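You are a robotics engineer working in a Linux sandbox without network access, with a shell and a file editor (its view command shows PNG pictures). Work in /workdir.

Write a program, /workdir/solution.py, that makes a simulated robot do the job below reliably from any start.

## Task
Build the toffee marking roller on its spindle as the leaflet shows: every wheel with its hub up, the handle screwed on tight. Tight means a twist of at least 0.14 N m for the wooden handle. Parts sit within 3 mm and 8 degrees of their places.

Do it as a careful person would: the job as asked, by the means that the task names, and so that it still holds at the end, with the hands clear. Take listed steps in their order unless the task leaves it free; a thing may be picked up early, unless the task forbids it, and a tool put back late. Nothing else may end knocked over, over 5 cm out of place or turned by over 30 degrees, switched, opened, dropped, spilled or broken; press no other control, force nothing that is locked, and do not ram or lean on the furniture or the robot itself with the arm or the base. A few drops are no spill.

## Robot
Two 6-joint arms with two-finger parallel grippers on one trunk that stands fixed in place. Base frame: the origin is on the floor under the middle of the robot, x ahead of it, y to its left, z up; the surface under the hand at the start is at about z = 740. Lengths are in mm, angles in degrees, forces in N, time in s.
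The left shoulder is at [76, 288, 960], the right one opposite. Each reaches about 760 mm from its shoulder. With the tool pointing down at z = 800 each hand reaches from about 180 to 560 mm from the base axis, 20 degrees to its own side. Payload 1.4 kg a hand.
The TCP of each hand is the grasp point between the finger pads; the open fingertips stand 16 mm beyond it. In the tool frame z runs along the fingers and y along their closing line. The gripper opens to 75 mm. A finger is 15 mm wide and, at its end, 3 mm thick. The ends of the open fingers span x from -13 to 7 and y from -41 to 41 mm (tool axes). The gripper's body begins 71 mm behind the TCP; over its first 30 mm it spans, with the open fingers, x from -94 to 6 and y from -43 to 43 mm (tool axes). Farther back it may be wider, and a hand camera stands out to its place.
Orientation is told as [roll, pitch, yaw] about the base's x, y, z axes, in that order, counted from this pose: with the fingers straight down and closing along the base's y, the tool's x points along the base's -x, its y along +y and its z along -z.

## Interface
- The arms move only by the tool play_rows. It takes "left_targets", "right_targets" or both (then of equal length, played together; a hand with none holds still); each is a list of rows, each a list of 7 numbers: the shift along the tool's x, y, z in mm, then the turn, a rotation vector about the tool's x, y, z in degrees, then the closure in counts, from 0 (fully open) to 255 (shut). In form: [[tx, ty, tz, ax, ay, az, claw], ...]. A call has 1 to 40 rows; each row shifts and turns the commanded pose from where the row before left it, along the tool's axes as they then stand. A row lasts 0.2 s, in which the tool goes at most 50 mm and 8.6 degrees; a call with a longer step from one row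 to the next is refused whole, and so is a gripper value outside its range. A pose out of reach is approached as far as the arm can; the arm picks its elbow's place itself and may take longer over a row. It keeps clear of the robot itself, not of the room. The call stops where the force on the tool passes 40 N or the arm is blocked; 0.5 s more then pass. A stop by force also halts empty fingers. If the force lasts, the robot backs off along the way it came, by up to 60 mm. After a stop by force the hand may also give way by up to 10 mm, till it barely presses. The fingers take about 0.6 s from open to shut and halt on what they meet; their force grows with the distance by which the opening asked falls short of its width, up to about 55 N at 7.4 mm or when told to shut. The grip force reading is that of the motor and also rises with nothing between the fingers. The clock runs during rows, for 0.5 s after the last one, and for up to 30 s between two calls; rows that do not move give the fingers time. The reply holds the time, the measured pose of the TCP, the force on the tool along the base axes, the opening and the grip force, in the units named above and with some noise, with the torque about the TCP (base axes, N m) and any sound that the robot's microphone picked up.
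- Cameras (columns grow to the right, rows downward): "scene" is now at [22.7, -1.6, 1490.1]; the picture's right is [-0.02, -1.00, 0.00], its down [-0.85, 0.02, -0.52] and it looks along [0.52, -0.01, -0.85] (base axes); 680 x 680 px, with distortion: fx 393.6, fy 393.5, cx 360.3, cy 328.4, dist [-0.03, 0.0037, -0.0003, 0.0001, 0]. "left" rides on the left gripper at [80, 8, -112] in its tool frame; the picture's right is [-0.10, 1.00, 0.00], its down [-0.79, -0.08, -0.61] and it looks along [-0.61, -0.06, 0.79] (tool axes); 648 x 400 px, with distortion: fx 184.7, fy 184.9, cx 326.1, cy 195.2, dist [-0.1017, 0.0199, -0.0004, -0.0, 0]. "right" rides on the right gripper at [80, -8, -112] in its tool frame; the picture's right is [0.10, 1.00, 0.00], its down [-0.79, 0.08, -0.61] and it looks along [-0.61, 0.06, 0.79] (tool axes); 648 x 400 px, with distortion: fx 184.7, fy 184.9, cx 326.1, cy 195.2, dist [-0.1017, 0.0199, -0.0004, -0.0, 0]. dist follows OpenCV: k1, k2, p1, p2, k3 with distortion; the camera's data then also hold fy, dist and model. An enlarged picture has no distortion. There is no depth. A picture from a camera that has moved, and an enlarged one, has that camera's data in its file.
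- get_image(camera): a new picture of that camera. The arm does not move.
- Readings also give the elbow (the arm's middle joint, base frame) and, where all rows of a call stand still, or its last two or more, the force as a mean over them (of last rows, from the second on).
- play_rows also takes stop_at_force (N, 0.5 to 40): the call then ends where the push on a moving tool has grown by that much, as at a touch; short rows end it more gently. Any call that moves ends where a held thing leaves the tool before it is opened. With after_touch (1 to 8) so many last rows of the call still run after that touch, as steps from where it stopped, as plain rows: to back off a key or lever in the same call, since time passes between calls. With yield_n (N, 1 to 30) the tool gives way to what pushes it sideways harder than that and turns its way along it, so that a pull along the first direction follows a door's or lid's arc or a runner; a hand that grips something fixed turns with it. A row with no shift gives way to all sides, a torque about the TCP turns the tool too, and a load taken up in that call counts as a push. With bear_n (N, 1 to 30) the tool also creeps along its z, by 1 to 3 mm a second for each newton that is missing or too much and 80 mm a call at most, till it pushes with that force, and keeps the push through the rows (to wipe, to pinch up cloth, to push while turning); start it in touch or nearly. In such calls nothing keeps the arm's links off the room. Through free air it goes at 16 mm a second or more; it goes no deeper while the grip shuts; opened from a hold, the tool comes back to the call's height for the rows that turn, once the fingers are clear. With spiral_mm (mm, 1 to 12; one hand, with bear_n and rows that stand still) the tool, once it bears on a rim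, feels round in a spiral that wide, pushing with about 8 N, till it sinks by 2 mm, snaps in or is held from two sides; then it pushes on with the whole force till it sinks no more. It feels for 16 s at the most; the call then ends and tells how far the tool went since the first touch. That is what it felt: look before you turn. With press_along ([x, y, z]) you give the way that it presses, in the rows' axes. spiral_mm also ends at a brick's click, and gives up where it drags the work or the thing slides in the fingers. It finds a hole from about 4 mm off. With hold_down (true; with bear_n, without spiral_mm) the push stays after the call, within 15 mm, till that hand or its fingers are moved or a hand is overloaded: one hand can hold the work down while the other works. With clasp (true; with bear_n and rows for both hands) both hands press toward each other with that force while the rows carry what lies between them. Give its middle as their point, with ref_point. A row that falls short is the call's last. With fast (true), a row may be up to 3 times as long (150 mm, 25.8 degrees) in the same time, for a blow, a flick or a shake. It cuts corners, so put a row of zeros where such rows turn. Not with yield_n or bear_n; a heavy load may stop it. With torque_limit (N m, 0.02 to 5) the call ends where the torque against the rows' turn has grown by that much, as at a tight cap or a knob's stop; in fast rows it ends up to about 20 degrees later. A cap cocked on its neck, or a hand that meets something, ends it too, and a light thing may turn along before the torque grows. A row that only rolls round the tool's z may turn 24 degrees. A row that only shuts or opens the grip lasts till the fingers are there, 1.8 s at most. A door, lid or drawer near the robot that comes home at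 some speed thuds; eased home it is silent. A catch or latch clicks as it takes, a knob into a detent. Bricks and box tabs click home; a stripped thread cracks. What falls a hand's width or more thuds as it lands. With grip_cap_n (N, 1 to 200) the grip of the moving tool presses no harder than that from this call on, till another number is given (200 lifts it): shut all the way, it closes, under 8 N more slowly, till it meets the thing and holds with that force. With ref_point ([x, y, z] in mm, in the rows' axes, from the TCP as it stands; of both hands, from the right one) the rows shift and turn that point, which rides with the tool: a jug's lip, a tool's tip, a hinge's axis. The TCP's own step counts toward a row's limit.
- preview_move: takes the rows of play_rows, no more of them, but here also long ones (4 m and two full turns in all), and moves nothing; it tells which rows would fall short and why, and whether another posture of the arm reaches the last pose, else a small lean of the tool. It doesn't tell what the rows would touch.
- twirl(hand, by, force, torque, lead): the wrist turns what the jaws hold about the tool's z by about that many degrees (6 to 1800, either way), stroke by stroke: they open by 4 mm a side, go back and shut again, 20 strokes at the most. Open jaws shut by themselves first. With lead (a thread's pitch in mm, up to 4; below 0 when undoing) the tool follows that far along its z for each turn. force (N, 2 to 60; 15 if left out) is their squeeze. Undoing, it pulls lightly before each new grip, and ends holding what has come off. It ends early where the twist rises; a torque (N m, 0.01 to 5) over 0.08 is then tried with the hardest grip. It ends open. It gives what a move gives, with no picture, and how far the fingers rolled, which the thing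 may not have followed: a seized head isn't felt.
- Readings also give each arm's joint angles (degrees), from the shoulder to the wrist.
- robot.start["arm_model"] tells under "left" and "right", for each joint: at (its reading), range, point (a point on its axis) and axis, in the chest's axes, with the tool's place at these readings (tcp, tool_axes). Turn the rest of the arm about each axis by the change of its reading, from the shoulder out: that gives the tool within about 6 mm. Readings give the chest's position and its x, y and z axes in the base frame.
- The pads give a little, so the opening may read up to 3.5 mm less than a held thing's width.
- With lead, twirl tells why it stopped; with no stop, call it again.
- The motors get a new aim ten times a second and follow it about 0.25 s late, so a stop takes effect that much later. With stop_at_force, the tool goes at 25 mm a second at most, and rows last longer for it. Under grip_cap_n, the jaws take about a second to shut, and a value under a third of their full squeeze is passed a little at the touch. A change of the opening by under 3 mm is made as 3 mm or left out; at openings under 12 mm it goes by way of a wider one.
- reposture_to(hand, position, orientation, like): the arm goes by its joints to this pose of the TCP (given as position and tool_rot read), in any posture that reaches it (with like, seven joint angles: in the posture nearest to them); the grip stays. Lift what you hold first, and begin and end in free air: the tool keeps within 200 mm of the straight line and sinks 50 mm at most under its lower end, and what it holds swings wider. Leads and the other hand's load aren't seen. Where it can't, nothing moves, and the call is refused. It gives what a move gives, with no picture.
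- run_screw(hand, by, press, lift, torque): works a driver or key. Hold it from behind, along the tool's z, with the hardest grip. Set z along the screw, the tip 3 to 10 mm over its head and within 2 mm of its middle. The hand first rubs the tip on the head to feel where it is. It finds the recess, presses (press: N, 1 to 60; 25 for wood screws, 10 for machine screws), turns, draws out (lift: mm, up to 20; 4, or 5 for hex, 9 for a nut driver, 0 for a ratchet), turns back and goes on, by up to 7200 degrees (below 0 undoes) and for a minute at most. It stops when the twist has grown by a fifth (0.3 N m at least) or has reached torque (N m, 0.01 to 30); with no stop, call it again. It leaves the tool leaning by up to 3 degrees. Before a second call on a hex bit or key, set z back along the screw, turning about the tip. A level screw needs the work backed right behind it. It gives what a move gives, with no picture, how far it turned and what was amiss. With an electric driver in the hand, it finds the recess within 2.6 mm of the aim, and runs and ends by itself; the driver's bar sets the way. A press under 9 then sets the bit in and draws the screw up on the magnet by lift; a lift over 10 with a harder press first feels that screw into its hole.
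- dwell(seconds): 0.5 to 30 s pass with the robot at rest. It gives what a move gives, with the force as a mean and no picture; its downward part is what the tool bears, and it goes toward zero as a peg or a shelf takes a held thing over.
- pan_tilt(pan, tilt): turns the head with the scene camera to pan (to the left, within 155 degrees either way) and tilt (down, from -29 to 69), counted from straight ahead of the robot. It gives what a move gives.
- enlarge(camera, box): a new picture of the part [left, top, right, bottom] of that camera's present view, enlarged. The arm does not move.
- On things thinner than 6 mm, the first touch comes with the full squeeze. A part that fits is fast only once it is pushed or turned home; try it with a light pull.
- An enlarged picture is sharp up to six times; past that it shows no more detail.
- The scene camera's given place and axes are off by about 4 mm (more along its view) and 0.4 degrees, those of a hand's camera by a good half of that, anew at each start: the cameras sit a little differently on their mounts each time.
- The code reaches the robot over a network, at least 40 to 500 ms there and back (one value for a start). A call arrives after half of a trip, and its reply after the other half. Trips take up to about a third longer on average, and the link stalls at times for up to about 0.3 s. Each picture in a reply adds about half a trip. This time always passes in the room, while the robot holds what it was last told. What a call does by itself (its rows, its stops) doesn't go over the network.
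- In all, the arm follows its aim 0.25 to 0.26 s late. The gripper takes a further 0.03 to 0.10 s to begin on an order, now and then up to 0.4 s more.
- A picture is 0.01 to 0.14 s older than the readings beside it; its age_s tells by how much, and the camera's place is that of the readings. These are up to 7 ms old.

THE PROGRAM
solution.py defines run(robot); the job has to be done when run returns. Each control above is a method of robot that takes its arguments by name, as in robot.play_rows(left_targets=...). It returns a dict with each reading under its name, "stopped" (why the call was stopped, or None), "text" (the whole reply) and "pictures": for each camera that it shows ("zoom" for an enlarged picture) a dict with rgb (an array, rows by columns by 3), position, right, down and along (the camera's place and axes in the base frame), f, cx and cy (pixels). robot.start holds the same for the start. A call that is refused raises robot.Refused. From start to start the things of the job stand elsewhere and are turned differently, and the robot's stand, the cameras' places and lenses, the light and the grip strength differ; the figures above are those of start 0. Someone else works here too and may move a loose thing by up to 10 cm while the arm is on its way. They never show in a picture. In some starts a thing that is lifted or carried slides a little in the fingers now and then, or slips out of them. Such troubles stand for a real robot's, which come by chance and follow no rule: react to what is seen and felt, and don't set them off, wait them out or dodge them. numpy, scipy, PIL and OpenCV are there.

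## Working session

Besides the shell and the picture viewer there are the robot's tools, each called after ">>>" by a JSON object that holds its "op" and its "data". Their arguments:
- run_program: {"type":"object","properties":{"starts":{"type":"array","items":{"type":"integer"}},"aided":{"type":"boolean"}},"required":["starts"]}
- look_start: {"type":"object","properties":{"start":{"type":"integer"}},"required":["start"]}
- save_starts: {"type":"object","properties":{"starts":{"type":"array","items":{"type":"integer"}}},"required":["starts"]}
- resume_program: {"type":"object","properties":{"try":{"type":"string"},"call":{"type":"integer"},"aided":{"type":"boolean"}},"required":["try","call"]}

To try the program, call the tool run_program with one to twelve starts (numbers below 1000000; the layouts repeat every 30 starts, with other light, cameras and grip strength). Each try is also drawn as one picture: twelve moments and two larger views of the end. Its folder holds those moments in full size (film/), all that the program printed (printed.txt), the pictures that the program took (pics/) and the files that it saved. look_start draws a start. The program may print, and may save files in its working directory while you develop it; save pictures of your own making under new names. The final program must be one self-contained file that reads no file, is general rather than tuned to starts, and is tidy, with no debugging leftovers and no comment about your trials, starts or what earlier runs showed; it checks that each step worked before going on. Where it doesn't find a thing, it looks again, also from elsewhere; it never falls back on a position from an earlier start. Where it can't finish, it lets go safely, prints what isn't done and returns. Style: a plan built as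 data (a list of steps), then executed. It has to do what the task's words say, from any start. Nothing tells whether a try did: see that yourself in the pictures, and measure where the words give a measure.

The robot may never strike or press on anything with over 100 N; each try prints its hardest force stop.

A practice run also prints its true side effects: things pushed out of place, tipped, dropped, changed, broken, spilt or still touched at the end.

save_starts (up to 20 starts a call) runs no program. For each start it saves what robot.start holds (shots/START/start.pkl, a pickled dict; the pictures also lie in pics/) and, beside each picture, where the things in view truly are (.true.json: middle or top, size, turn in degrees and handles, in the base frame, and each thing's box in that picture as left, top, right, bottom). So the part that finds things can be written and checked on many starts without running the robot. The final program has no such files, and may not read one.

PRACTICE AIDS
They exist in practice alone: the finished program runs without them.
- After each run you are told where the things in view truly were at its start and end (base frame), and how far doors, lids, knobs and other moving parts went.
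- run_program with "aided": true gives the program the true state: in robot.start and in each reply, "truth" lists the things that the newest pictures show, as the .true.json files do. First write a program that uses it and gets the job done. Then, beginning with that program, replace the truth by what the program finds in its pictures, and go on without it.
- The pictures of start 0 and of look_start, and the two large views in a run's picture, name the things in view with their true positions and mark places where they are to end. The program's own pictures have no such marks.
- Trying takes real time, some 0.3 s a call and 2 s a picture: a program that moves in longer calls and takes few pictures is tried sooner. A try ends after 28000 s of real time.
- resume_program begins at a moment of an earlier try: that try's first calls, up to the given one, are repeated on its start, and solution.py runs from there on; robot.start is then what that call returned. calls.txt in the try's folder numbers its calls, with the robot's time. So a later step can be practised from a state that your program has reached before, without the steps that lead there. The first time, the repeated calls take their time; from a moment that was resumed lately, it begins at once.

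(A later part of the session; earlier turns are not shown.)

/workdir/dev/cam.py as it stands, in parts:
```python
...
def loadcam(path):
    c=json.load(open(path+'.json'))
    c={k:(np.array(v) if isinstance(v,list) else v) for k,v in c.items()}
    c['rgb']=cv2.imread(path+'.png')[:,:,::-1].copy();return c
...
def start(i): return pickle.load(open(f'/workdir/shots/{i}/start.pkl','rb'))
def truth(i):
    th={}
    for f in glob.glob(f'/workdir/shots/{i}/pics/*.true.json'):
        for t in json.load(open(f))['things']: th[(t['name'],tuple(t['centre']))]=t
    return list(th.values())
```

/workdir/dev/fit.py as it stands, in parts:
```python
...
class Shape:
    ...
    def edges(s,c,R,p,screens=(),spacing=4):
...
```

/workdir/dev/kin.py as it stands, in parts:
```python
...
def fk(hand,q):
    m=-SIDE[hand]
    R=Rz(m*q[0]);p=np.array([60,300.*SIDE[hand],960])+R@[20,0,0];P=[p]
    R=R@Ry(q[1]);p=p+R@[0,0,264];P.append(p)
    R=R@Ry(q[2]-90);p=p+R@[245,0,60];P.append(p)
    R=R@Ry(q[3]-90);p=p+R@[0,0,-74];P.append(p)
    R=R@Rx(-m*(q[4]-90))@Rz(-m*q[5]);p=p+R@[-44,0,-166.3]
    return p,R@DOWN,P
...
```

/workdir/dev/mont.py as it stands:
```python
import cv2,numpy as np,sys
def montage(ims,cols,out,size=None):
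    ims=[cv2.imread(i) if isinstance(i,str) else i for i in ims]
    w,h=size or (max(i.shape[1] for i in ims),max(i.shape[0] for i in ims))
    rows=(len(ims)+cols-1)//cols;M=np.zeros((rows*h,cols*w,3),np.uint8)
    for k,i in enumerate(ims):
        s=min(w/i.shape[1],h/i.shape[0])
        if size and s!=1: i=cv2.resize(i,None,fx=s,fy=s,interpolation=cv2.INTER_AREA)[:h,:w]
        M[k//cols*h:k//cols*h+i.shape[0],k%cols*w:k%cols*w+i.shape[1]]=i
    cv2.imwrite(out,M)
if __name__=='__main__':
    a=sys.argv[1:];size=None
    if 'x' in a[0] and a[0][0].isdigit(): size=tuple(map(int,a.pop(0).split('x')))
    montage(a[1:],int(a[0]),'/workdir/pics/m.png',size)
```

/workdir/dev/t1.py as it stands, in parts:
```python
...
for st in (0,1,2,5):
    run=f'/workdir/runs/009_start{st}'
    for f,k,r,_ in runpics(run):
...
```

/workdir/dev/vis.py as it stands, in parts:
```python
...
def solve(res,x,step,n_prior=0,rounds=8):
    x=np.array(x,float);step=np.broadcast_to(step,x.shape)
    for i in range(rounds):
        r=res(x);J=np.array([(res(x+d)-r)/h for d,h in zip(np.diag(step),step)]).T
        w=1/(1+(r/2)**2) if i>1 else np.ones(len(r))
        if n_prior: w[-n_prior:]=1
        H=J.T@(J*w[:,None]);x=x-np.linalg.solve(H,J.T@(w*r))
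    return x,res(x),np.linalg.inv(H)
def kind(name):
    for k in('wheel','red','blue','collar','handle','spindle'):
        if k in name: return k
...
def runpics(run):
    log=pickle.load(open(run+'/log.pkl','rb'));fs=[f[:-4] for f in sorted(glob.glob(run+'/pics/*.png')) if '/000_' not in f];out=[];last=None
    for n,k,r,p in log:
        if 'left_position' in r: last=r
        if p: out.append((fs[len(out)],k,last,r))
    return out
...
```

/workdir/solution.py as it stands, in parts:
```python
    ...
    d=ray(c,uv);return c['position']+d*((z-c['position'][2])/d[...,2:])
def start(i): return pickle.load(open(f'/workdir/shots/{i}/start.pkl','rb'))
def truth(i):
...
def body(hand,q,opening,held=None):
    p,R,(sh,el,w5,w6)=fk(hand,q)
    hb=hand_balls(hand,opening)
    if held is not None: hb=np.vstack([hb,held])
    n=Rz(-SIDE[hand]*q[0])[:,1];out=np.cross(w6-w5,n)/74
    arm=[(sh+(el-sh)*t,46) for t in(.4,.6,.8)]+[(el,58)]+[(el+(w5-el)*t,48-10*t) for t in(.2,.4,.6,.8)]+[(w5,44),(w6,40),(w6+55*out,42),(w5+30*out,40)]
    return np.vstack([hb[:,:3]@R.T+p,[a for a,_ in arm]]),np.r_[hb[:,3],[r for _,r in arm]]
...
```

View /workdir/pics/m.png

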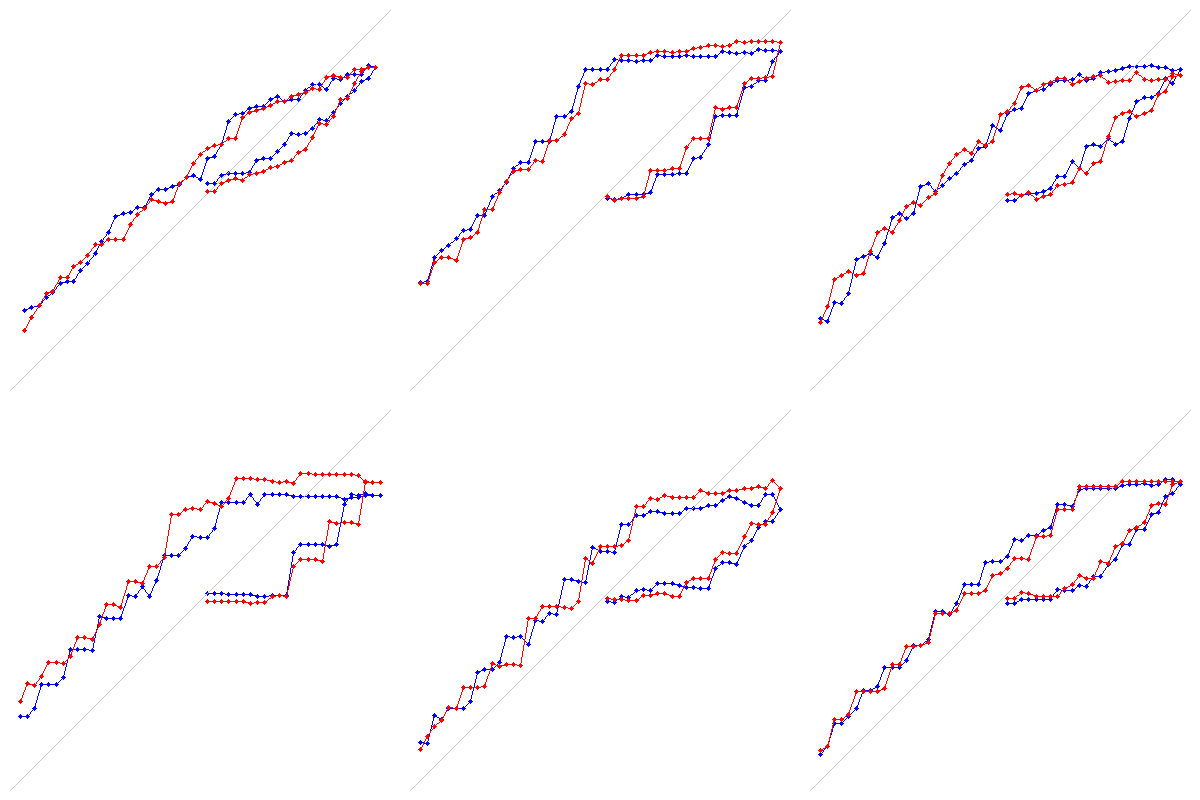

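```bash
cd /workdir/dev; python3 - <<'E'
from vis import *
np.set_printoptions(precision=4)
print({tuple(start(i)['chest position']) for i in range(30)})
for f in ('010_scene','011_zoom','014_zoom'):
    c=loadcam('../runs/008_start1/pics/'+f);print({k:v for k,v in c.items() if k!='rgb'})
s=start(3);print({k:v for k,v in s['pictures']['left'].items() if k!='rgb'});print(s.keys())
import collections
print(collections.Counter((kind(t['name']),tuple(t['size'])) for i in range(30) for t in truth(i)))
print({t['name'] for i in range(30) for t in truth(i)})
E
```

```text
{(-0.0, -0.0, 960.2), (-0.2, -0.0, 960.0), (0.1, 0.0, 960.0), (-0.1, 0.0, 960.0), (-0.1, 0.0, 960.1), (-0.0, -0.2, 960.1), (0.1, 0.0, 959.9), (0.1, 0.1, 960.0), (-0.1, 0.0, 959.9), (0.0, 0.1, 959.9), (0.1, 0.1, 960.1), (-0.1, 0.1, 960.0), (-0.1, 0.1, 960.1), (-0.1, 0.1, 960.2), (-0.3, -0.1, 960.2), (-0.0, -0.1, 960.0), (-0.2, 0.1, 959.9), (0.1, 0.1, 959.9), (-0.1, -0.1, 960.0), (0.2, -0.1, 960.3), (0.1, 0.2, 960.0), (-0.0, -0.1, 959.8), (0.1, -0.1, 960.1), (-0.0, -0.0, 960.0), (-0.0, -0.1, 959.9), (-0.0, 0.0, 960.1), (-0.0, -0.3, 960.1)}
{'position': array([  26.7,    0.1, 1494.5]), 'right': array([ 0.0005, -1.    ,  0.    ]), 'down': array([-0.82  , -0.0004, -0.5724]), 'along': array([ 0.5724,  0.0003, -0.82  ]), 'f': 288.0, 'cx': 360.3, 'cy': 328.4, 'fy': 287.8, 'dist': array([-0.03  ,  0.0037, -0.0003,  0.0001,  0.    ]), 'model': 'radial', 'age_s': 0.036}
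{'position': array([  26.7,    0.1, 1494.5]), 'right': array([ 0.0005, -1.    ,  0.    ]), 'down': array([-0.8199, -0.0004, -0.5724]), 'along': array([ 0.5724,  0.0003, -0.8199]), 'f': 1070.8, 'cx': 569.2, 'cy': 263.9, 'age_s': 0.036}
{'position': array([  26.7,    0.1, 1494.5]), 'right': array([ 0.0005, -1.    ,  0.    ]), 'down': array([-0.8199, -0.0004, -0.5725]), 'along': array([ 0.5725,  0.0003, -0.8199]), 'f': 920.1, 'cx': 497.2, 'cy': 619.6, 'age_s': 0.042}
{'position': array([ 159.7,  139.8, 1142.9]), 'right': array([ 0.1115,  0.9934, -0.0265]), 'down': array([ 0.783 , -0.0714,  0.618 ]), 'along': array([ 0.6121, -0.0896, -0.7857]), 'f': 184.7, 'cx': 326.1, 'cy': 195.2, 'fy': 184.9, 'dist': array([-0.1017,  0.0199, -0.0004, -0.    ,  0.    ]), 'model': 'radial', 'age_s': 0.027}
dict_keys(['stopped', 'text', 'time', 'left_position', 'left_tool_rot', 'left_ft_force', 'left_ft_torque', 'left_width', 'left_finger_force', 'left_joint angles', 'left_elbow', 'right_position', 'right_tool_rot', 'right_ft_force', 'right_ft_torque', 'right_width', 'right_finger_force', 'right_joint angles', 'right_elbow', 'chest position', 'chest axes', 'head pan, tilt', 'pictures', 'arm_model'])
Counter({('wheel', (58.0, 55.0, 14.0)): 150, ('red', (24.0, 23.0, 26.0)): 60, ('blue', (24.0, 23.0, 14.0)): 58, ('collar', (32.0, 30.0, 11.0)): 30, ('handle', (24.0, 24.0, 82.0)): 30, ('spindle', (32.0, 32.0, 258.0)): 29})
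{'short blue spacer', 'long red spacer', 'steel collar', 'wooden handle', 'brass marking wheel', 'roller spindle'}
```

```bash
mkdir -p /workdir/src; cd /workdir/src; cat > a_geometry.py <<'E'
"""Builds the toffee marking roller on its spindle.

Lengths are in mm and angles in degrees, in the robot's base frame unless said otherwise.
"""
import itertools
import math
from dataclasses import dataclass, field

import cv2
import numpy as np
from scipy.spatial import ConvexHull
from scipy.spatial.transform import Rotation

# ---------------------------------------------------------------------------------------------
# Geometry and kinematics
# ---------------------------------------------------------------------------------------------

TABLE = 740.0
EYE = np.eye(3)
UP = EYE[2]
SIDE = {"left": 1, "right": -1}
TOOL_DOWN = np.diag([-1.0, 1.0, -1.0])
UPPER_ARM, FOREARM = 264.0, math.hypot(245, 60)
FOREARM_BEND = math.degrees(math.atan2(60, 245))
JOINT_LOW = np.array([-148, -88, FOREARM_BEND, -88, 2, -118.0])
JOINT_HIGH = np.array([173, 118, 175, 88, 178, 118.0])
CORNER = np.array([5.5, 0, 15.5])  # between the fingertips' corners on the camera side, tool axes

norm = np.linalg.norm


def cos_sin(angle):
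    return math.cos(math.radians(angle)), math.sin(math.radians(angle))


def rot_x(angle):
    c, s = cos_sin(angle)
    return np.array([[1, 0, 0], [0, c, -s], [0, s, c]])


def rot_y(angle):
    c, s = cos_sin(angle)
    return np.array([[c, 0, s], [0, 1, 0], [-s, 0, c]])


def rot_z(angle):
    c, s = cos_sin(angle)
    return np.array([[c, -s, 0], [s, c, 0], [0, 0, 1]])


def turn(vector):
    return cv2.Rodrigues(np.radians(np.asarray(vector, float)))[0]


def turn_of(axes):
    return Rotation.from_matrix(axes).as_rotvec(degrees=True)


def heading(vector):
    return math.degrees(math.atan2(vector[1], vector[0]))


def wrap(angle):
    return (angle + 180) % 360 - 180


def tool_axes(azimuth, tilt):
    """Fingers leaning by tilt from straight down towards azimuth, closing level, camera below."""
    return rot_z(azimuth) @ rot_y(-tilt) @ TOOL_DOWN


def shoulder(hand):
    return np.array([60.0, 300.0 * SIDE[hand], 960.0])


def chain(hand, q):
    """TCP, tool axes, and a point on each joint's axis with that axis."""
    mirror = -SIDE[hand]
    base = rot_z(mirror * q[0])
    upper = base @ rot_y(q[1])
    fore = upper @ rot_y(q[2] - 90)
    wrist = fore @ rot_y(q[3] - 90)
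    hand_axes = wrist @ rot_x(mirror * (90 - q[4])) @ rot_z(-mirror * q[5])
    links = [shoulder(hand), 20 * base[:, 0], UPPER_ARM * upper[:, 2], fore @ (245, 0, 60),
             -74 * wrist[:, 2], hand_axes @ (-44, 0, -166.3)]
    points = np.cumsum(links, axis=0)
    axes = [mirror * UP, *[base[:, 1]] * 3, -mirror * wrist[:, 0], -mirror * hand_axes[:, 2]]
    return points[5], hand_axes @ TOOL_DOWN, points[[0, 1, 2, 3, 4, 4]], np.array(axes)


def forward(hand, q):
    return chain(hand, q)[:2]


def inverse(hand, tcp, axes):
    """Joint angles for a tool pose, or None where it is too far."""
    mirror = -SIDE[hand]
    wrist = tcp + axes @ (-44, 0, -166.3) - shoulder(hand)
    swing = heading(wrist)
    local = rot_z(-swing) @ axes @ TOOL_DOWN
    pitch = heading((local[2, 2], local[0, 2]))
    rest = rot_y(-pitch) @ local
    c, s = cos_sin(pitch)
    out, up = math.hypot(wrist[0], wrist[1]) - 20 + 74 * s, wrist[2] + 74 * c
    cosine = (out ** 2 + up ** 2 - UPPER_ARM ** 2 - FOREARM ** 2) / (2 * UPPER_ARM * FOREARM)
    if abs(cosine) > 0.999:
        return None
    bend = math.degrees(math.acos(cosine))
    c, s = cos_sin(bend)
    lift = heading((up, out)) - heading((UPPER_ARM + FOREARM * c, FOREARM * s))
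    elbow = bend + FOREARM_BEND
    return np.array([mirror * swing, lift, elbow, pitch + 180 - lift - elbow,
                     90 - mirror * heading((rest[2, 2], -rest[1, 2])),
                     -mirror * heading((rest[0, 0], -rest[0, 1]))])


def margin(q):
    """Degrees to the nearest joint limit."""
    return -99.0 if q is None else min((q - JOINT_LOW).min(), (JOINT_HIGH - q).min())


def gravity_load(hand, q):
    """Rough torque of the arm's own weight on each joint (N m)."""
    tcp, axes, points, joint_axes = chain(hand, q)
    places = np.array([(points[1] + points[2]) / 2, (points[2] + points[3]) / 2, points[4],
                       tcp + axes @ (-30, 0, -110)])
    masses = np.array([1.0, 0.9, 0.5, 0.9]) * (np.arange(6)[:, None] <= (1, 2, 3, 5))
    lever = masses @ places - masses.sum(1, keepdims=True) * points
    return 0.00981 * (lever[:, 0] * joint_axes[:, 1] - lever[:, 1] * joint_axes[:, 0])

E
cat > b_camera.py <<'E'
# ---------------------------------------------------------------------------------------------
# Pictures and outline fitting
# ---------------------------------------------------------------------------------------------


class View:
    """A picture with its camera; the axes' columns are right, down and along."""

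    def __init__(self, camera, picture):
        self.camera, self.rgb = camera, np.asarray(picture["rgb"])
        self.position = np.array(picture["position"], float)
        axes = np.array([picture[key] for key in ("right", "down", "along")], float).T
        self.axes = turn(turn_of(axes))
        self.given = self.position, self.axes
        self.focal = np.array([picture["f"], picture.get("fy", picture["f"])], float)
        self.centre = np.array([picture["cx"], picture["cy"]], float)
        self.radial = np.array(picture.get("dist", (0, 0)), float)[:2]
        self.size = np.array(self.rgb.shape[1::-1])
        self.joints = self.tensor = self.noise = None

    def stretch(self, flat):
        square = (flat ** 2).sum(-1, keepdims=True).clip(0, 4)
        return 1 + self.radial[0] * square + self.radial[1] * square ** 2

    def project(self, points, pose=None):
        position, axes = pose or (self.position, self.axes)
        local = (np.asarray(points, float) - position) @ axes
        flat = local[..., :2] / np.maximum(local[..., 2:], 1.0)
        return flat * self.stretch(flat) * self.focal + self.centre

    def ray(self, pixels):
        flat = bent = (np.asarray(pixels, float) - self.centre) / self.focal
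        for _ in range(12):
            flat = bent / self.stretch(flat)
        return np.concatenate([flat, np.ones_like(flat[..., :1])], -1) @ self.axes.T

    def at_height(self, pixels, z):
        ray = self.ray(pixels)
        return self.position + ray * (z - self.position[2]) / np.minimum(ray[..., 2:], -1e-3)

    def inside(self, pixels, border=3):
        return ((pixels > border) & (pixels < self.size - 1 - border)).all(-1)

    def scale(self, point):
        """Pixels per mm at a point."""
        return self.focal[0] / max((point - self.position) @ self.axes[:, 2], 1.0)

    def contrast(self, pixels, normals):
        """Strength of edges across the normals at the pixels (points by trials by 2)."""
        if self.tensor is None:
            smooth = cv2.GaussianBlur(self.rgb.astype(np.float32), (0, 0), 1.0)
            gx, gy = cv2.Sobel(smooth, -1, 1, 0) / 8, cv2.Sobel(smooth, -1, 0, 1) / 8
            self.tensor = np.dstack([(gx * gx).mean(2), (gx * gy).mean(2), (gy * gy).mean(2)])
            self.noise = math.sqrt(np.percentile(self.tensor[..., 0] + self.tensor[..., 2], 30))
        t = cv2.remap(self.tensor, pixels.astype(np.float32), None, cv2.INTER_CUBIC)
        nx, ny = normals[:, :1], normals[:, 1:]
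        across = t[..., 0] * nx * nx + 2 * t[..., 1] * nx * ny + t[..., 2] * ny * ny
        return np.sqrt(np.maximum(2.5 * across - 1.5 * (t[..., 0] + t[..., 2]), 0))

    def trust(self, contrast):
        return contrast ** 2 / (contrast ** 2 + max(2.5, 3 * self.noise) ** 2)

    def slide(self, pixels, normals, reach):
        """The shift of an outline that lays it best on edges."""
        every = max(1, len(pixels) // 90)
        pixels, normals, best = pixels[::every], normals[::every], np.zeros(2)
        for span, step in ((reach, 1.0 if reach < 25 else 2.0), (2, 0.5)):
            line = np.arange(-span, span + step / 2, step)
            shifts = best + np.stack(np.meshgrid(line, line), -1).reshape(-1, 2)
            strength = self.contrast(pixels[:, None] + shifts, normals)
            best = shifts[self.trust(strength).mean(0).argmax()]
        return best

    def snap(self, pixels, normals, reach):
        """Distance along each normal to the edge nearby, and the trust in it."""
        steps = np.arange(-reach, reach + 0.01, 0.5)
        strength = self.contrast(pixels[:, None] + steps[:, None] * normals[:, None], normals)
        middle = strength[:, 1:-1]
        peak = (middle >= strength[:, :-2]) & (middle > strength[:, 2:])
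        merit = np.sqrt(middle) * self.trust(middle) * peak / (1 + 2 * (steps[1:-1] / reach) ** 2)
        row, column = np.arange(len(pixels)), merit.argmax(1)
        before, at, after = (strength[row, column + k] for k in range(3))
        offset = steps[column + 1] + 0.25 * (before - after) / np.minimum(before - 2 * at + after, -1e-6)
        found = peak[row, column]
        return np.where(found, offset, 0), self.trust(at) * found


def circle(radius, z, count=36):
    angles = np.arange(count) * 2 * np.pi / count
    return np.c_[radius * np.cos(angles), radius * np.sin(angles), np.full(count, z)]


class Solid:
    """A convex body."""

    def __init__(self, *point_sets):
        self.points = np.vstack(point_sets).astype(float)
        self.planes = np.unique(ConvexHull(self.points).equations.round(5), axis=0)

    def hides(self, points, eye, grow):
        normals, offsets = self.planes[:, :3], self.planes[:, 3]
        rate = (eye - points) @ normals.T
        crossing = (grow - points @ normals.T - offsets) / np.where(abs(rate) < 1e-9, 1e-9, rate)
        enter = np.where(rate < 0, crossing, 0).max(1).clip(0)
        return enter < np.where(rate >= 0, crossing, 1).min(1).clip(None, 1)


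def lathe(*profile):
    return Solid(*[circle(radius, z) for radius, z in profile])


def cuboid(xs, ys, zs):
    return Solid(list(itertools.product(xs, ys, zs)))


@dataclass
class Shape:
    """Convex solids; rims are circles (radius, z, facing up or down, is a hole) on their faces."""
    solids: list
    rims: list = field(default_factory=list)

    def __post_init__(self):
        self.points = np.vstack([solid.points for solid in self.solids])

    def outline(self, view, axes, origin, screens=()):
        """Points on the edges in sight (own frame), their picture normals, and the share in sight."""
        def pixels(points):
            return view.project(points @ axes.T + origin)

        eye = axes.T @ (view.position - origin)
        starts, ends = [], []
        for solid in self.solids:
            hull = cv2.convexHull(pixels(solid.points).astype(np.float32), returnPoints=False)
            starts.append(solid.points[hull[:, 0]])
            ends.append(np.roll(starts[-1], -1, 0))
        for radius, z, facing, hole in self.rims:
            if (eye[2] - z) * facing > 0.1 * norm(eye):
                ring = circle(radius, z)
                keep = hole | (ring[:, :2] @ eye[:2] > radius ** 2)
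                starts.append(ring[keep])
                ends.append(np.roll(ring, -1, 0)[keep])
        starts, ends = np.vstack(starts), np.vstack(ends)
        along = pixels(ends) - pixels(starts)
        length = norm(along, axis=1) + 1e-9
        total = np.r_[0, np.cumsum(length)]
        marks = np.arange(0.5, total[-1], np.clip(total[-1] / 80, 1.5, max(4, total[-1] / 500)))
        piece = np.searchsorted(total, marks) - 1
        points = starts[piece] + (ends - starts)[piece] * ((marks - total[piece]) / length[piece])[:, None]
        normals = along[piece, ::-1] * (1, -1) / length[piece, None]
        own = ~np.any([solid.hides(points, eye, -0.25) for solid in self.solids], axis=0)
        seen = own & view.inside(pixels(points))
        placed = points @ axes.T + origin
        for solid, its_axes, its_origin, grow in screens:
            seen &= ~solid.hides((placed - its_origin) @ its_axes, (view.position - its_origin) @ its_axes, grow)
        return points[seen], normals[seen], seen.sum() / max(1, own.sum())

    def screens(self, axes, origin, grow=1.0):
        return [(solid, axes, origin, grow) for solid in self.solids]


@dataclass
class Fit:
    """Fitted parameters, the share of the outline on edges and the share of it in sight."""
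    values: np.ndarray
    score: float
    seen: float
    spread: np.ndarray


def fit_outline(views, shape, place, sigma, values=None, screens=(), reaches=(5, 3, 2, 2)):
    """Fits place(values) -> (axes, origin) to the edges in the views; sigma is the prior about 0."""
    sigma = np.array(sigma, float)
    values = np.zeros(len(sigma)) if values is None else np.array(values, float)
    for reach in reaches:
        poses = [place(values + step) for step in np.vstack([0 * sigma, 0.05 * np.eye(len(sigma))])]
        slopes, offsets, trusts, seen = [], [], [], 0
        for view in views:
            points, normals, share = shape.outline(view, *poses[0], screens)
            if len(points) >= 6:
                pixels = np.array([view.project(points @ axes.T + origin) for axes, origin in poses])
                offset, trust = view.snap(pixels[0], normals, reach)
                slopes.append(((pixels[1:] - pixels[0]) * normals).sum(2).T / 0.05)
                offsets.append(offset)
                trusts.append(trust)
                seen = max(seen, share)
        if not slopes:
            return Fit(values, 0.0, 0.0, sigma)
        slope, offset, trust = np.vstack(slopes), np.concatenate(offsets), np.concatenate(trusts)
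        step = 0 * sigma
        for _ in range(5):
            weight = trust / (1 + ((offset - slope @ step) / (0.3 * reach)) ** 2) / 1.5 ** 2
            normal = slope.T @ (slope * weight[:, None]) + np.diag(sigma ** -2)
            step = np.linalg.solve(normal, slope.T @ (weight * offset) - values / sigma ** 2)
        values = values + step
    score = np.mean(trust * np.exp(-0.5 * ((offset - slope @ step) / 1.2) ** 2))
    return Fit(values, score, seen, np.sqrt(np.diag(np.linalg.inv(normal))))


def locate(view, shape, axes, origin, reach, screens=(), depth=0.01):
    """Looks for a shape within reach (mm) of a pose; the fit's values are its origin.

    Depth is how far it may be off along the line of sight.
    """
    sight = (origin - view.position) / norm(origin - view.position)
    frame = np.c_[view.axes[:, :2], sight]
    points, normals, _ = shape.outline(view, axes, origin, screens)
    if len(points) < 6:
        return Fit(origin, 0.0, 0.0, np.full(3, reach))
    scale = view.scale(origin)
    shift = view.slide(view.project(points @ axes.T + origin), normals, reach * scale) / scale
    fit = fit_outline([view], shape, lambda x: (axes, origin + frame @ x), (50, 50, depth), [*shift, 0],
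                      screens, (5, 3, 2, 2) if scale > 2.5 else (3, 2, 2))
    fit.values = origin + frame @ fit.values
    return fit

E
cd ../dev; cat > mk.py <<'E'
"""usage: mk.py [extra files] -> dev/lib.py (library) and solution.py (library + extras)"""
import sys,glob
src=[open(f).read().rstrip('\n')+'\n' for f in sorted(glob.glob('/workdir/src/[a-z]_*.py'))]
lib='\n\n'.join(src)
open('/workdir/dev/lib.py','w').write(lib)
open('/workdir/solution.py','w').write(lib+''.join('\n\n'+open('/workdir/dev/'+f).read() for f in sys.argv[1:]))
E
cat > off.py <<'E'
from lib import *
import json,glob,pickle,os
from mont import montage
np.set_printoptions(precision=2,suppress=True,linewidth=200)
def loadview(path,camera=None):
    path=path.replace('.png','');c=json.load(open(path+'.json'));c['rgb']=cv2.imread(path+'.png')[:,:,::-1].copy()
    return View(camera or path.split('_')[-1],c)
def start(i): return pickle.load(open(f'/workdir/shots/{i}/start.pkl','rb'))
def kind(name):
    for k in('wheel','red','blue','collar','handle','spindle','leaflet'):
        if k in name: return k
def truth(i):
    th={}
    for f in glob.glob(f'/workdir/shots/{i%30}/pics/*.true.json'):
        for t in json.load(open(f))['things']: th[(t['name'],tuple(t['centre']))]=dict(t,kind=kind(t['name']))
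    return list(th.values())
def runpics(run):
    log=pickle.load(open(run+'/log.pkl','rb'));fs=[f[:-4] for f in sorted(glob.glob(run+'/pics/*.png')) if '/000_' not in f];out=[];last=None
    for n,k,r,p in log:
        if 'left_position' in r: last=r
        if p: out.append((fs[len(out)],k,last,r))
    return out
def rpy2R(r): return rot_z(r[2])@rot_y(r[1])@rot_x(r[0])@TOOL_DOWN
def draw(im,v,shape,R,p,screens=(),col=(0,255,0),k=1,o=(0,0)):
    X,n,_=shape.outline(v,R,p,screens)
    for u in ((v.project(X@R.T+p)-o)+.5)*k-.5: cv2.circle(im,(int(round(u[0])),int(round(u[1]))),1 if k>1 else 0,col,-1)
def bgr(v): return v.rgb[:,:,::-1].copy()
E
python3 mk.py; python3 - <<'E'
from off import *
import kin
rng=np.random.default_rng(0)
for h in SIDE:
    q=rng.uniform(20,60,6)+[0,0,50,0,30,0];p,R,P,A=chain(h,q);p2,R2,_=kin.fk(h,q)
    print(abs(p-p2).max(),abs(R-R2).max(),inverse(h,p,R)-q,gravity_load(h,q))
    J=np.array([(forward(h,q+d)[0]-p)/1e-3 for d in np.eye(6)*1e-3]);print(abs(J-np.radians(np.cross(A,p-P))).max())
E
```

```text
0.0 0.0 [ 0. -0.  0. -0.  0.  0.] [-0.    9.5   5.79  1.22  0.09 -0.09]
7.028765356498212e-05
0.0 0.0 [-0. -0.  0.  0.  0.  0.] [ 0.    8.55  3.07 -0.58  0.1  -0.  ]
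5.549401641147256e-05
```

```bash
cd /workdir/src; cat > c_estimate.py <<'E'
# ---------------------------------------------------------------------------------------------
# Self-calibration: one Kalman filter over the errors of arms and cameras and the places of things
# ---------------------------------------------------------------------------------------------

SAG = np.array([0, 0.1, 0.3, 0.3, 0.3, 0.3])  # degrees per N m that the readings miss
SAG_SPREAD = np.array([0.001, 0.1, 0.2, 0.3, 0.3, 0.3])
BACKLASH = np.array([0.1, 0.06, 0.06, 0.1, 0.15, 0.15])


def pose_of(reading, hand):
    roll, pitch, yaw = reading[hand + "_tool_rot"]
    return np.array(reading[hand + "_position"], float), rot_z(yaw) @ rot_y(pitch) @ rot_x(roll) @ TOOL_DOWN


@dataclass
class Sighting:
    """A point seen at a pixel: above the named place at a height, or fixed in the tool's axes."""
    name: object
    offset: np.ndarray
    pixel: np.ndarray
    sigma: float


class Estimate:
    def __init__(self, start):
        self.mean, self.cov, self.slots, self.mounts = np.zeros(0), np.zeros((0, 0)), {}, {}
        self.add("scene", np.zeros(6), [0.3] * 3 + [3, 3, 4.5])
        for hand in SIDE:
            tcp, axes = pose_of(start, hand)
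            view = View(hand, start["pictures"][hand])
            self.mounts[hand] = (view.position - tcp) @ axes, axes.T @ view.axes
            self.add((hand, "camera"), np.zeros(6), [0.25] * 3 + [2, 2, 3])
            self.add((hand, "zero"), np.zeros(6), [1.5] * 6)
            self.add((hand, "sag"), SAG, SAG_SPREAD)
            self.add((hand, "play"), np.zeros(6), BACKLASH)

    def add(self, name, mean, sigma):
        """Adds unknowns, or forgets what was known of them."""
        if name not in self.slots:
            self.slots[name] = slice(len(self.mean), len(self.mean) + len(mean))
            self.mean, self.cov = np.pad(self.mean, (0, len(mean))), np.pad(self.cov, (0, len(mean)))
        slot = self.slots[name]
        self.cov[slot, :] = self.cov[:, slot] = 0
        self.mean[slot], self.cov[slot, slot] = mean, np.diag(np.square(sigma))

    def get(self, name, state=None):
        return (self.mean if state is None else state)[self.slots[name]]

    def place(self, name, height=0.0):
        return np.array([*self.get(name), TABLE + height])

    def joint_error(self, hand, q, state=None):
        return self.get((hand, "zero"), state) + self.get((hand, "sag"), state) * gravity_load(hand, q)

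    def tool(self, hand, q):
        """The true tool pose at a reading of the joints."""
        return forward(hand, q + self.joint_error(hand, q))

    def reading_for(self, hand, q):
        """The reading at which the joints truly stand at q."""
        return q - self.joint_error(hand, q - self.joint_error(hand, q))

    def view(self, camera, picture):
        """A picture with its camera's pose corrected."""
        view = View(camera, picture)
        if camera in SIDE:
            offset, mount = self.mounts[camera]
            axes = view.axes @ mount.T
            view.joints = inverse(camera, view.position - axes @ offset, axes)
            self.add((camera, "play"), np.zeros(6), BACKLASH)
        self.correct(view)
        return view

    def poses(self, view, state=None):
        """The poses of the view's camera and of the tool that carries it."""
        if view.camera == "scene":
            error, (position, axes) = self.get("scene", state), view.given
            return (position + axes @ error[3:], axes @ turn(error[:3])), None
        hand, error = view.camera, self.get((view.camera, "camera"), state)
        q = view.joints + self.joint_error(hand, view.joints, state) + self.get((hand, "play"), state)
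        (tcp, axes), (offset, mount) = forward(hand, q), self.mounts[hand]
        return (tcp + axes @ (offset + mount @ error[3:]), axes @ mount @ turn(error[:3])), (tcp, axes)

    def correct(self, view):
        (view.position, view.axes), view.tool = self.poses(view)

    def predict(self, view, sightings, state):
        """Pixels of the sightings' points, and their slopes with respect to the state."""
        def pixels(trial):
            camera, tool = self.poses(view, trial)
            return view.project([tool[0] + tool[1] @ s.offset if s.name == "tool"
                                 else np.array([*self.get(s.name, trial), TABLE]) + s.offset
                                 for s in sightings], camera).ravel()

        names = {s.name for s in sightings} - {"tool"}
        names |= {name for name in self.slots if view.camera in (name, name[0])}
        expected = pixels(state)
        slopes = np.zeros((len(expected), len(state)))
        for name in names:
            for index in range(len(state))[self.slots[name]]:
                trial = state.copy()
                trial[index] += 1e-3
                slopes[:, index] = (pixels(trial) - expected) / 1e-3
        return expected, slopes

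    def learn(self, view, sightings):
        """Takes in sightings, leaving out those that do not agree; gives the ones it kept."""
        while sightings:
            seen = np.concatenate([s.pixel for s in sightings])
            noise = np.repeat([s.sigma ** 2 for s in sightings], 2)
            state = self.mean
            for _ in range(3):
                expected, slopes = self.predict(view, sightings, state)
                surprise = seen - expected + slopes @ (state - self.mean)
                weight = np.linalg.inv(slopes @ self.cov @ slopes.T + np.diag(noise))
                gain = self.cov @ slopes.T @ weight
                state = self.mean + gain @ surprise
            misfit = ((weight @ surprise) ** 2 / np.diag(weight)).reshape(-1, 2).sum(1)
            if misfit.max() < 20:
                cov = self.cov - gain @ slopes @ self.cov
                self.mean, self.cov = state, (cov + cov.T) / 2
                self.correct(view)
                break
            sightings = [s for s, value in zip(sightings, misfit) if value < misfit.max()]
        return sightings

    def match(self, view, options):
        """The largest agreeing choice of one sighting from each list of options."""
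        options = [choices for choices in options if choices]
        if not options:
            return []
        expected, slopes = self.predict(view, [choices[0] for choices in options], self.mean)
        expected, prior = expected.reshape(-1, 2), slopes @ self.cov @ slopes.T
        pairs = [(index, s) for index, choices in enumerate(options) for s in choices]

        def grow(index, sighting):
            mean, cov, chosen, merit = expected.copy(), prior.copy(), {}, 0.0

            def spread(i, s):
                return cov[2 * i:2 * i + 2, 2 * i:2 * i + 2] + s.sigma ** 2 * np.eye(2)

            def misfit(i, s):
                return (s.pixel - mean[i]) @ np.linalg.solve(spread(i, s), s.pixel - mean[i])

            while misfit(index, sighting) < 20:
                merit += 25 - misfit(index, sighting)
                chosen[index] = sighting
                columns = cov[:, 2 * index:2 * index + 2]
                gain = columns @ np.linalg.inv(spread(index, sighting))
                mean += (gain @ (sighting.pixel - mean[index])).reshape(-1, 2)
                cov -= gain @ columns.T
                rest = [pair for pair in pairs if pair[0] not in chosen]
                if not rest:
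                    break
                index, sighting = min(rest, key=lambda pair: misfit(*pair))
            return merit, list(chosen.values())

        return max((grow(*pair) for pair in pairs), key=lambda result: result[0])[1]

E
cat > d_things.py <<'E'
# ---------------------------------------------------------------------------------------------
# The things of the job and how they look
# ---------------------------------------------------------------------------------------------

HEIGHT = {"wheel": 14, "red": 26, "blue": 14, "collar": 11, "handle": 82}
RADIUS = {"wheel": 29, "red": 12, "blue": 12, "collar": 16, "handle": 14}
TIP = 270.0  # of the spindle, above the table


def ring(kind):
    radius, height = RADIUS[kind], HEIGHT[kind]
    return Shape([lathe((radius, 0), (radius, height))],
                 [(radius, height, 1, False), (5.8, height, 1, True), (radius, 0, -1, False), (5.8, 0, -1, True)])


def rounded_square(half, fillet, z):
    corners = circle(fillet, z, 16) @ rot_z(11.25).T
    return corners + np.sign(corners) * (half - fillet, half - fillet, 0)


SHAPES = {
    "wheel": Shape([lathe((28.6, 0), (28.6, 1), (12, 4)), lathe((12, 4), (12, 14))],
                   [(12, 14, 1, False), (5.8, 14, 1, True), (5.8, 0, -1, True)]),
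    "red": ring("red"),
    "blue": ring("blue"),
    "collar": ring("collar"),
    "handle": Shape([lathe((11, 0), (11, 18)), Solid(rounded_square(12, 4, 18), rounded_square(12, 4, 82))],
                    [(11, 0, -1, False), (5.2, 0, -1, True)]),
}


def colour_masks(rgb):
    """Masks of the coloured materials, balanced on the bright greys of the picture."""
    image = rgb.astype(np.float32) + 1
    grey, top = image.mean(2), image.max(2)
    pale = (grey > np.percentile(grey, 45)) & (image.min(2) > 0.65 * top) & (top < 250)
    white = np.median(image[pale], axis=0) if pale.any() else np.full(3, 180, np.float32)
    hue, saturation, value = cv2.split(cv2.cvtColor(cv2.GaussianBlur(image / white, (0, 0), 0.7), cv2.COLOR_RGB2HSV))
    vivid = (saturation > 0.33) & (saturation * value > 0.08)
    return {"wheel": vivid & (hue > 35) & (hue < 62), "handle": vivid & (hue > 15) & (hue <= 35),
            "red": vivid & ((hue < 12) | (hue > 335)), "blue": vivid & (hue > 195) & (hue < 240)}


def centre_and_area(pixels):
    moments = cv2.moments(cv2.convexHull(pixels.astype(np.float32)))
    area = max(moments["m00"], 1e-6)
    return np.array([moments["m10"], moments["m01"]]) / area, area


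def blobs(mask, least=12):
    """Centre and area of each patch of a mask."""
    mask = cv2.morphologyEx(mask.astype(np.uint8), cv2.MORPH_CLOSE, np.ones((3, 3)))
    contours = cv2.findContours(mask, cv2.RETR_EXTERNAL, cv2.CHAIN_APPROX_NONE)[0]
    return [centre_and_area(np.vstack([contour[:, 0] + step for step in ((.5, 0), (-.5, 0), (0, .5), (0, -.5))]))
            for contour in contours if cv2.contourArea(contour) >= least]

E
cd ../dev; python3 mk.py; cat > t2.py <<'E'
from off import *
import lib
def landmarks(est,v,marks):
    m=colour_masks(v.rgb);B={k:blobs(m[k]) for k in('wheel','red','blue')};opts=[]
    for name,k in marks:
        P=est.place(name);off=np.array([0,0,HEIGHT[k]/2])
        if (P-v.position)@v.axes[:,2]<.4*norm(P-v.position): continue
        c,a=centre_and_area(v.project(SHAPES[k].points+P));u=v.project(P+off)
        opts.append([Sighting(name,off,b+u-c,.5) for b,ab in B[k] if .8<ab/a<1.35 and norm(b-c)<50])
    return est.match(v,opts)
for run,st in (('007_start0',0),('007_start9',9),('007_start16',16)):
    if not os.path.exists('/workdir/runs/'+run+'/log.pkl'): continue
    est=Estimate(start(st));marks=[]
    for i,t in enumerate(truth(st)):
        if t['kind'] in('wheel','red','blue'): est.add(f'p{i}',t['centre'][:2],[.3,.3]);marks.append((f'p{i}',t['kind']))
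    for f,k,r,_ in runpics('/workdir/runs/'+run):
        h=k['camera']
        if h=='scene': continue
        c=json.load(open(f+'.json'));c['rgb']=cv2.imread(f+'.png')[:,:,::-1].copy()
        v=est.view(h,c);p0=v.tool[0];S=landmarks(est,v,marks)
        e0=[norm(s.pixel-v.project(est.place(s.name)+s.offset)) for s in S]
        K=est.learn(v,S)
        e=[norm(s.pixel-v.project(est.place(s.name)+s.offset)) for s in K]
        print(h,len(S),len(K),np.round(np.mean(e0),2),np.round(np.mean(e),2),v.tool[0]-p0)
    for h in SIDE:
        for n in('camera','zero','sag'): print(h,n,est.get((h,n)),np.sqrt(np.diag(est.cov))[est.slots[h,n]])
E
time python3 t2.py 2>&1 | grep -v Warn
```

```text
left 2 2 9.34 0.05 [7.37 5.32 6.05]
left 3 3 3.55 0.11 [-0.29  1.42  1.59]
left 4 4 0.86 0.24 [ 0.85 -0.19  0.87]
left 3 3 3.31 0.24 [ 1.18  0.82 -2.19]
left 3 3 1.18 0.27 [-1.01  0.16  0.81]
left 4 4 0.63 0.21 [-1.05 -0.57  0.18]
left 4 4 2.89 0.28 [-0.37 -3.18 -0.14]
left 4 4 3.39 0.28 [ 0.76  1.2  -0.56]
left 3 3 2.28 0.29 [-1.41 -1.81  0.2 ]
left 2 2 1.25 0.26 [ 0.22  0.4  -0.72]
left 3 3 3.49 0.26 [-1.38 -2.57  1.8 ]
left 5 5 1.76 0.59 [-0.91 -0.49 -1.58]
left 3 3 1.7 0.47 [-0.38 -0.29 -0.76]
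left 4 4 2.11 0.37 [-0.11 -1.43  0.62]
left 4 4 0.91 0.23 [-0.64 -0.02 -0.43]
left 3 3 0.73 0.24 [ 0.49  0.57 -0.14]
right 6 6 5.54 0.27 [ 4.9  -0.15  8.91]
right 4 4 2.1 0.25 [ 1.72 -0.97 -0.33]
right 3 3 2.12 0.19 [-0.11  0.8   2.97]
right 3 3 2.02 0.25 [-0.56  1.56 -1.13]
right 4 4 1.02 0.19 [-0.66 -0.42 -0.52]
right 4 4 2.41 0.15 [ 1.06 -1.99  0.05]
right 6 6 1.26 0.21 [ 1.26 -0.09  0.16]
right 5 5 0.66 0.34 [ 0.07  0.16 -0.26]
right 4 4 0.53 0.24 [-0.    0.52  0.11]
right 4 4 1.25 0.19 [-0.22  0.95 -0.34]
right 3 3 1.24 0.17 [ 0.69 -0.83  0.04]
right 4 4 0.87 0.24 [0.44 0.45 0.29]
right 3 3 0.83 0.29 [0.31 0.39 0.34]
right 5 5 0.51 0.18 [-0.16 -0.13 -0.24]
right 7 7 0.58 0.29 [-0.36  0.01  0.92]
right 6 6 1.6 0.35 [ 1.07 -0.69  1.09]
left camera [-0.25  0.18  0.01  2.85 -0.76 -5.69] [0.12 0.17 0.2  0.85 0.85 0.78]
left zero [ 0.43  0.77 -1.62  0.51  1.93  0.01] [0.11 0.32 0.46 0.18 0.12 0.26]
left sag [ 0.   -0.06  0.35  0.47  0.28  0.3 ] [0.   0.02 0.09 0.16 0.28 0.3 ]
right camera [-0.28  0.06  0.05  1.4  -1.28  3.42] [0.12 0.17 0.2  0.66 0.91 0.81]
right zero [ 0.41  0.47 -1.27  0.37  1.57  1.93] [0.11 0.28 0.48 0.23 0.12 0.26]
right sag [ 0.   -0.01  0.17  0.38  0.4   0.3 ] [0.   0.02 0.11 0.19 0.27 0.3 ]
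left 3 3 12.04 0.17 [10.31  1.8   7.05]
left 4 4 2.74 0.21 [ 1.34 -0.5   0.88]
left 4 4 0.76 0.33 [ 0.42 -0.03  0.08]
left 4 4 1.6 0.28 [-0.04  0.72  0.38]
left 3 3 1.35 0.19 [ 1.24 -1.22 -1.44]
left 3 3 0.62 0.13 [ 0.29 -0.38 -0.33]
left 3 3 0.9 0.22 [ 0.27 -0.47 -0.07]
left 3 3 0.64 0.17 [ 0.05 -0.27  0.01]
left 3 3 0.51 0.17 [-0.01 -0.17  0.03]
left 3 3 0.38 0.11 [ 0.01 -0.15  0.03]
left 3 3 0.3 0.12 [ 0.03  0.07 -0.04]
left 3 3 0.28 0.08 [-0.04  0.13 -0.02]
left 3 3 0.28 0.14 [0.12 0.   0.01]
left 3 3 0.23 0.07 [0.06 0.07 0.04]
left 3 3 0.31 0.06 [0.1  0.12 0.07]
left 3 3 0.46 0.13 [0.23 0.15 0.05]
right 5 5 9.24 0.2 [6.26 6.28 6.29]
right 6 6 3.71 0.18 [-1.47  0.94  1.16]
right 5 5 0.43 0.13 [ 0.34 -0.03  0.2 ]
right 5 5 1.0 0.21 [-0.27  0.19  0.7 ]
right 2 2 1.92 0.3 [-1.11  0.63 -0.39]
right 3 3 0.49 0.14 [ 0.16 -0.05  0.08]
right 5 5 1.87 0.19 [ 1.09 -0.88  0.08]
right 1 1 0.9 0.27 [-0.1  -0.59 -0.33]
right 2 2 0.48 0.12 [-0.16 -0.01 -0.18]
right 6 6 0.83 0.31 [ 0.14  0.68 -0.33]
right 4 3 6.1 0.55 [ 2.68 -1.32  0.76]
right 3 3 2.08 0.37 [-0.56  1.15  0.12]
right 3 3 1.56 0.29 [-0.4   0.89  0.08]
right 3 3 0.81 0.23 [-0.16  0.36 -0.13]
right 3 3 0.83 0.16 [-0.11  0.42  0.07]
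right 3 3 0.26 0.19 [ 0.01  0.03 -0.06]
left camera [-0.14  0.11  0.12 -0.81  0.87 -1.11] [0.22 0.23 0.24 1.36 1.46 1.66]
left zero [ 0.05 -1.28 -0.16 -1.16  1.2   0.01] [0.31 0.54 0.67 0.36 0.26 0.39]
left sag [0.   0.16 0.2  0.35 0.31 0.3 ] [0.   0.06 0.13 0.26 0.3  0.3 ]
right camera [-0.09 -0.02 -0.1   0.35  0.98  4.47] [0.11 0.17 0.2  0.7  0.96 0.62]
right zero [-0.37 -0.16 -0.53 -0.64 -0.66 -2.2 ] [0.08 0.33 0.5  0.27 0.09 0.26]
right sag [0.   0.05 0.21 0.41 0.18 0.3 ] [0.   0.03 0.11 0.19 0.29 0.3 ]
real	0m4.863s
user	0m4.467s
sys	0m0.411s
```

```bash
cd /workdir/dev; cat > t3.py <<'E'
from off import *
from scipy.optimize import least_squares
V=[]
for st in (0,1,2,5):
    for f,k,r,_ in runpics(f'/workdir/runs/009_start{st}'):
        h=k['camera']
        if 'zoom' in f and r[h+'_width']>20:
            v=loadview(f,h);p,R=pose_of(r,h);v.position=(v.position-p)@R;v.axes=R.T@v.axes
            V.append((v,(0,1,2,5).index(st)*2+(h=='right'),75 if r[h+'_width']>70 else 75*(1-130/255)))
def pts(sh,s,w):
    xa,za,xb,xc,xd,t0,t1,g=sh;h=w/2+g
    A=np.array([xa,s*h,za]);B=np.array([xb,s*h,za]);C=np.array([xc,s*h,-8]);Ao=A+[0,s*t0,0];D=np.array([xd,s*(h+t1),-8])
    P=[];T=[]
    for a,b,ts in((Ao,D,np.linspace(.12,.85,14)),(A,B,np.linspace(.2,.8,8)),(B,C,np.linspace(.15,.9,12)),(A,Ao,[.4,.5,.6])):
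        P+=[a+(b-a)*t for t in ts];T+=[b-a]*len(ts)
    return np.array(P),np.array(T)
x=np.r_[5.5,15.5,-5.5,-12,7,2,6,0,np.zeros(24)]
for it,reach in enumerate((None,5,4,3,2,2)):
    obs=[]
    for v,ci,w in V:
        for s in(-1,1):
            P,T=pts(x[:8],s,w);P=P+x[8+3*ci:11+3*ci];u=v.project(P);t=v.project(P+T*.01)-u;n=t[:,::-1]*[1,-1]/norm(t,axis=1)[:,None]
            if reach is None: d=v.slide(u,n,35);e,tr=n@d,np.ones(len(u))
            else: e,tr=v.snap(u,n,reach)
            obs.append((v,ci,w,s,u+n*e[:,None],n,tr))
    def res(x):
        return np.concatenate([((v.project(pts(x[:8],s,w)[0]+x[8+3*ci:11+3*ci])-u)*n).sum(1)*tr/.7 for v,ci,w,s,u,n,tr in obs]+[x[8:]/2.5,[(x[1]-15.7)/.3,(x[0]+x[2])/1,(x[4]-7)/1,x[7]/.3]])
    r=least_squares(res,x,loss='soft_l1');x=r.x;print(x[:8],np.median(abs(r.fun)))
print(x[8:].reshape(-1,3),x[8:].reshape(-1,3).mean(0))
ims=[]
for v,ci,w in V[:6]:
    im=bgr(v)
    for s in(-1,1):
        for u in v.project(pts(x[:8],s,w)[0]+x[8+3*ci:11+3*ci]): cv2.circle(im,tuple(np.round(u).astype(int)),1,(0,255,0),-1)
    ims.append(im)
montage(ims[:4],2,'../pics/m.png')
E
python3 t3.py
```

```text
[  5.73  10.28  -5.27 -10.38   5.54   2.07   6.21  -0.02] 0.6660728895358832
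[  5.55  15.69  -5.44 -18.27   5.87   3.03   7.18   0.21] 0.2810259097813918
[  5.79  15.7   -5.66 -24.19   5.74   2.76   7.01   0.23] 0.24272618999730441
[  5.95  15.71  -5.96 -24.92   6.04   2.78   6.92   0.26] 0.3098866235283007
[  6.01  15.71  -6.03 -24.77   6.06   2.75   6.93   0.26] 0.3003460415272935
[  6.01  15.71  -6.03 -24.79   6.06   2.75   6.93   0.26] 0.29787591897816723
[[-5.25 -2.67  3.58]
 [ 1.91 -1.06 -2.24]
 [-0.78 -0.58  0.85]
 [-2.7  -1.42 -0.5 ]
 [-1.12 -0.32  1.14]
 [-0.98 -4.66 -0.32]
 [-1.1  -0.99 -0.21]
 [ 2.27  1.85 -0.36]] [-0.97 -1.23  0.24]
```

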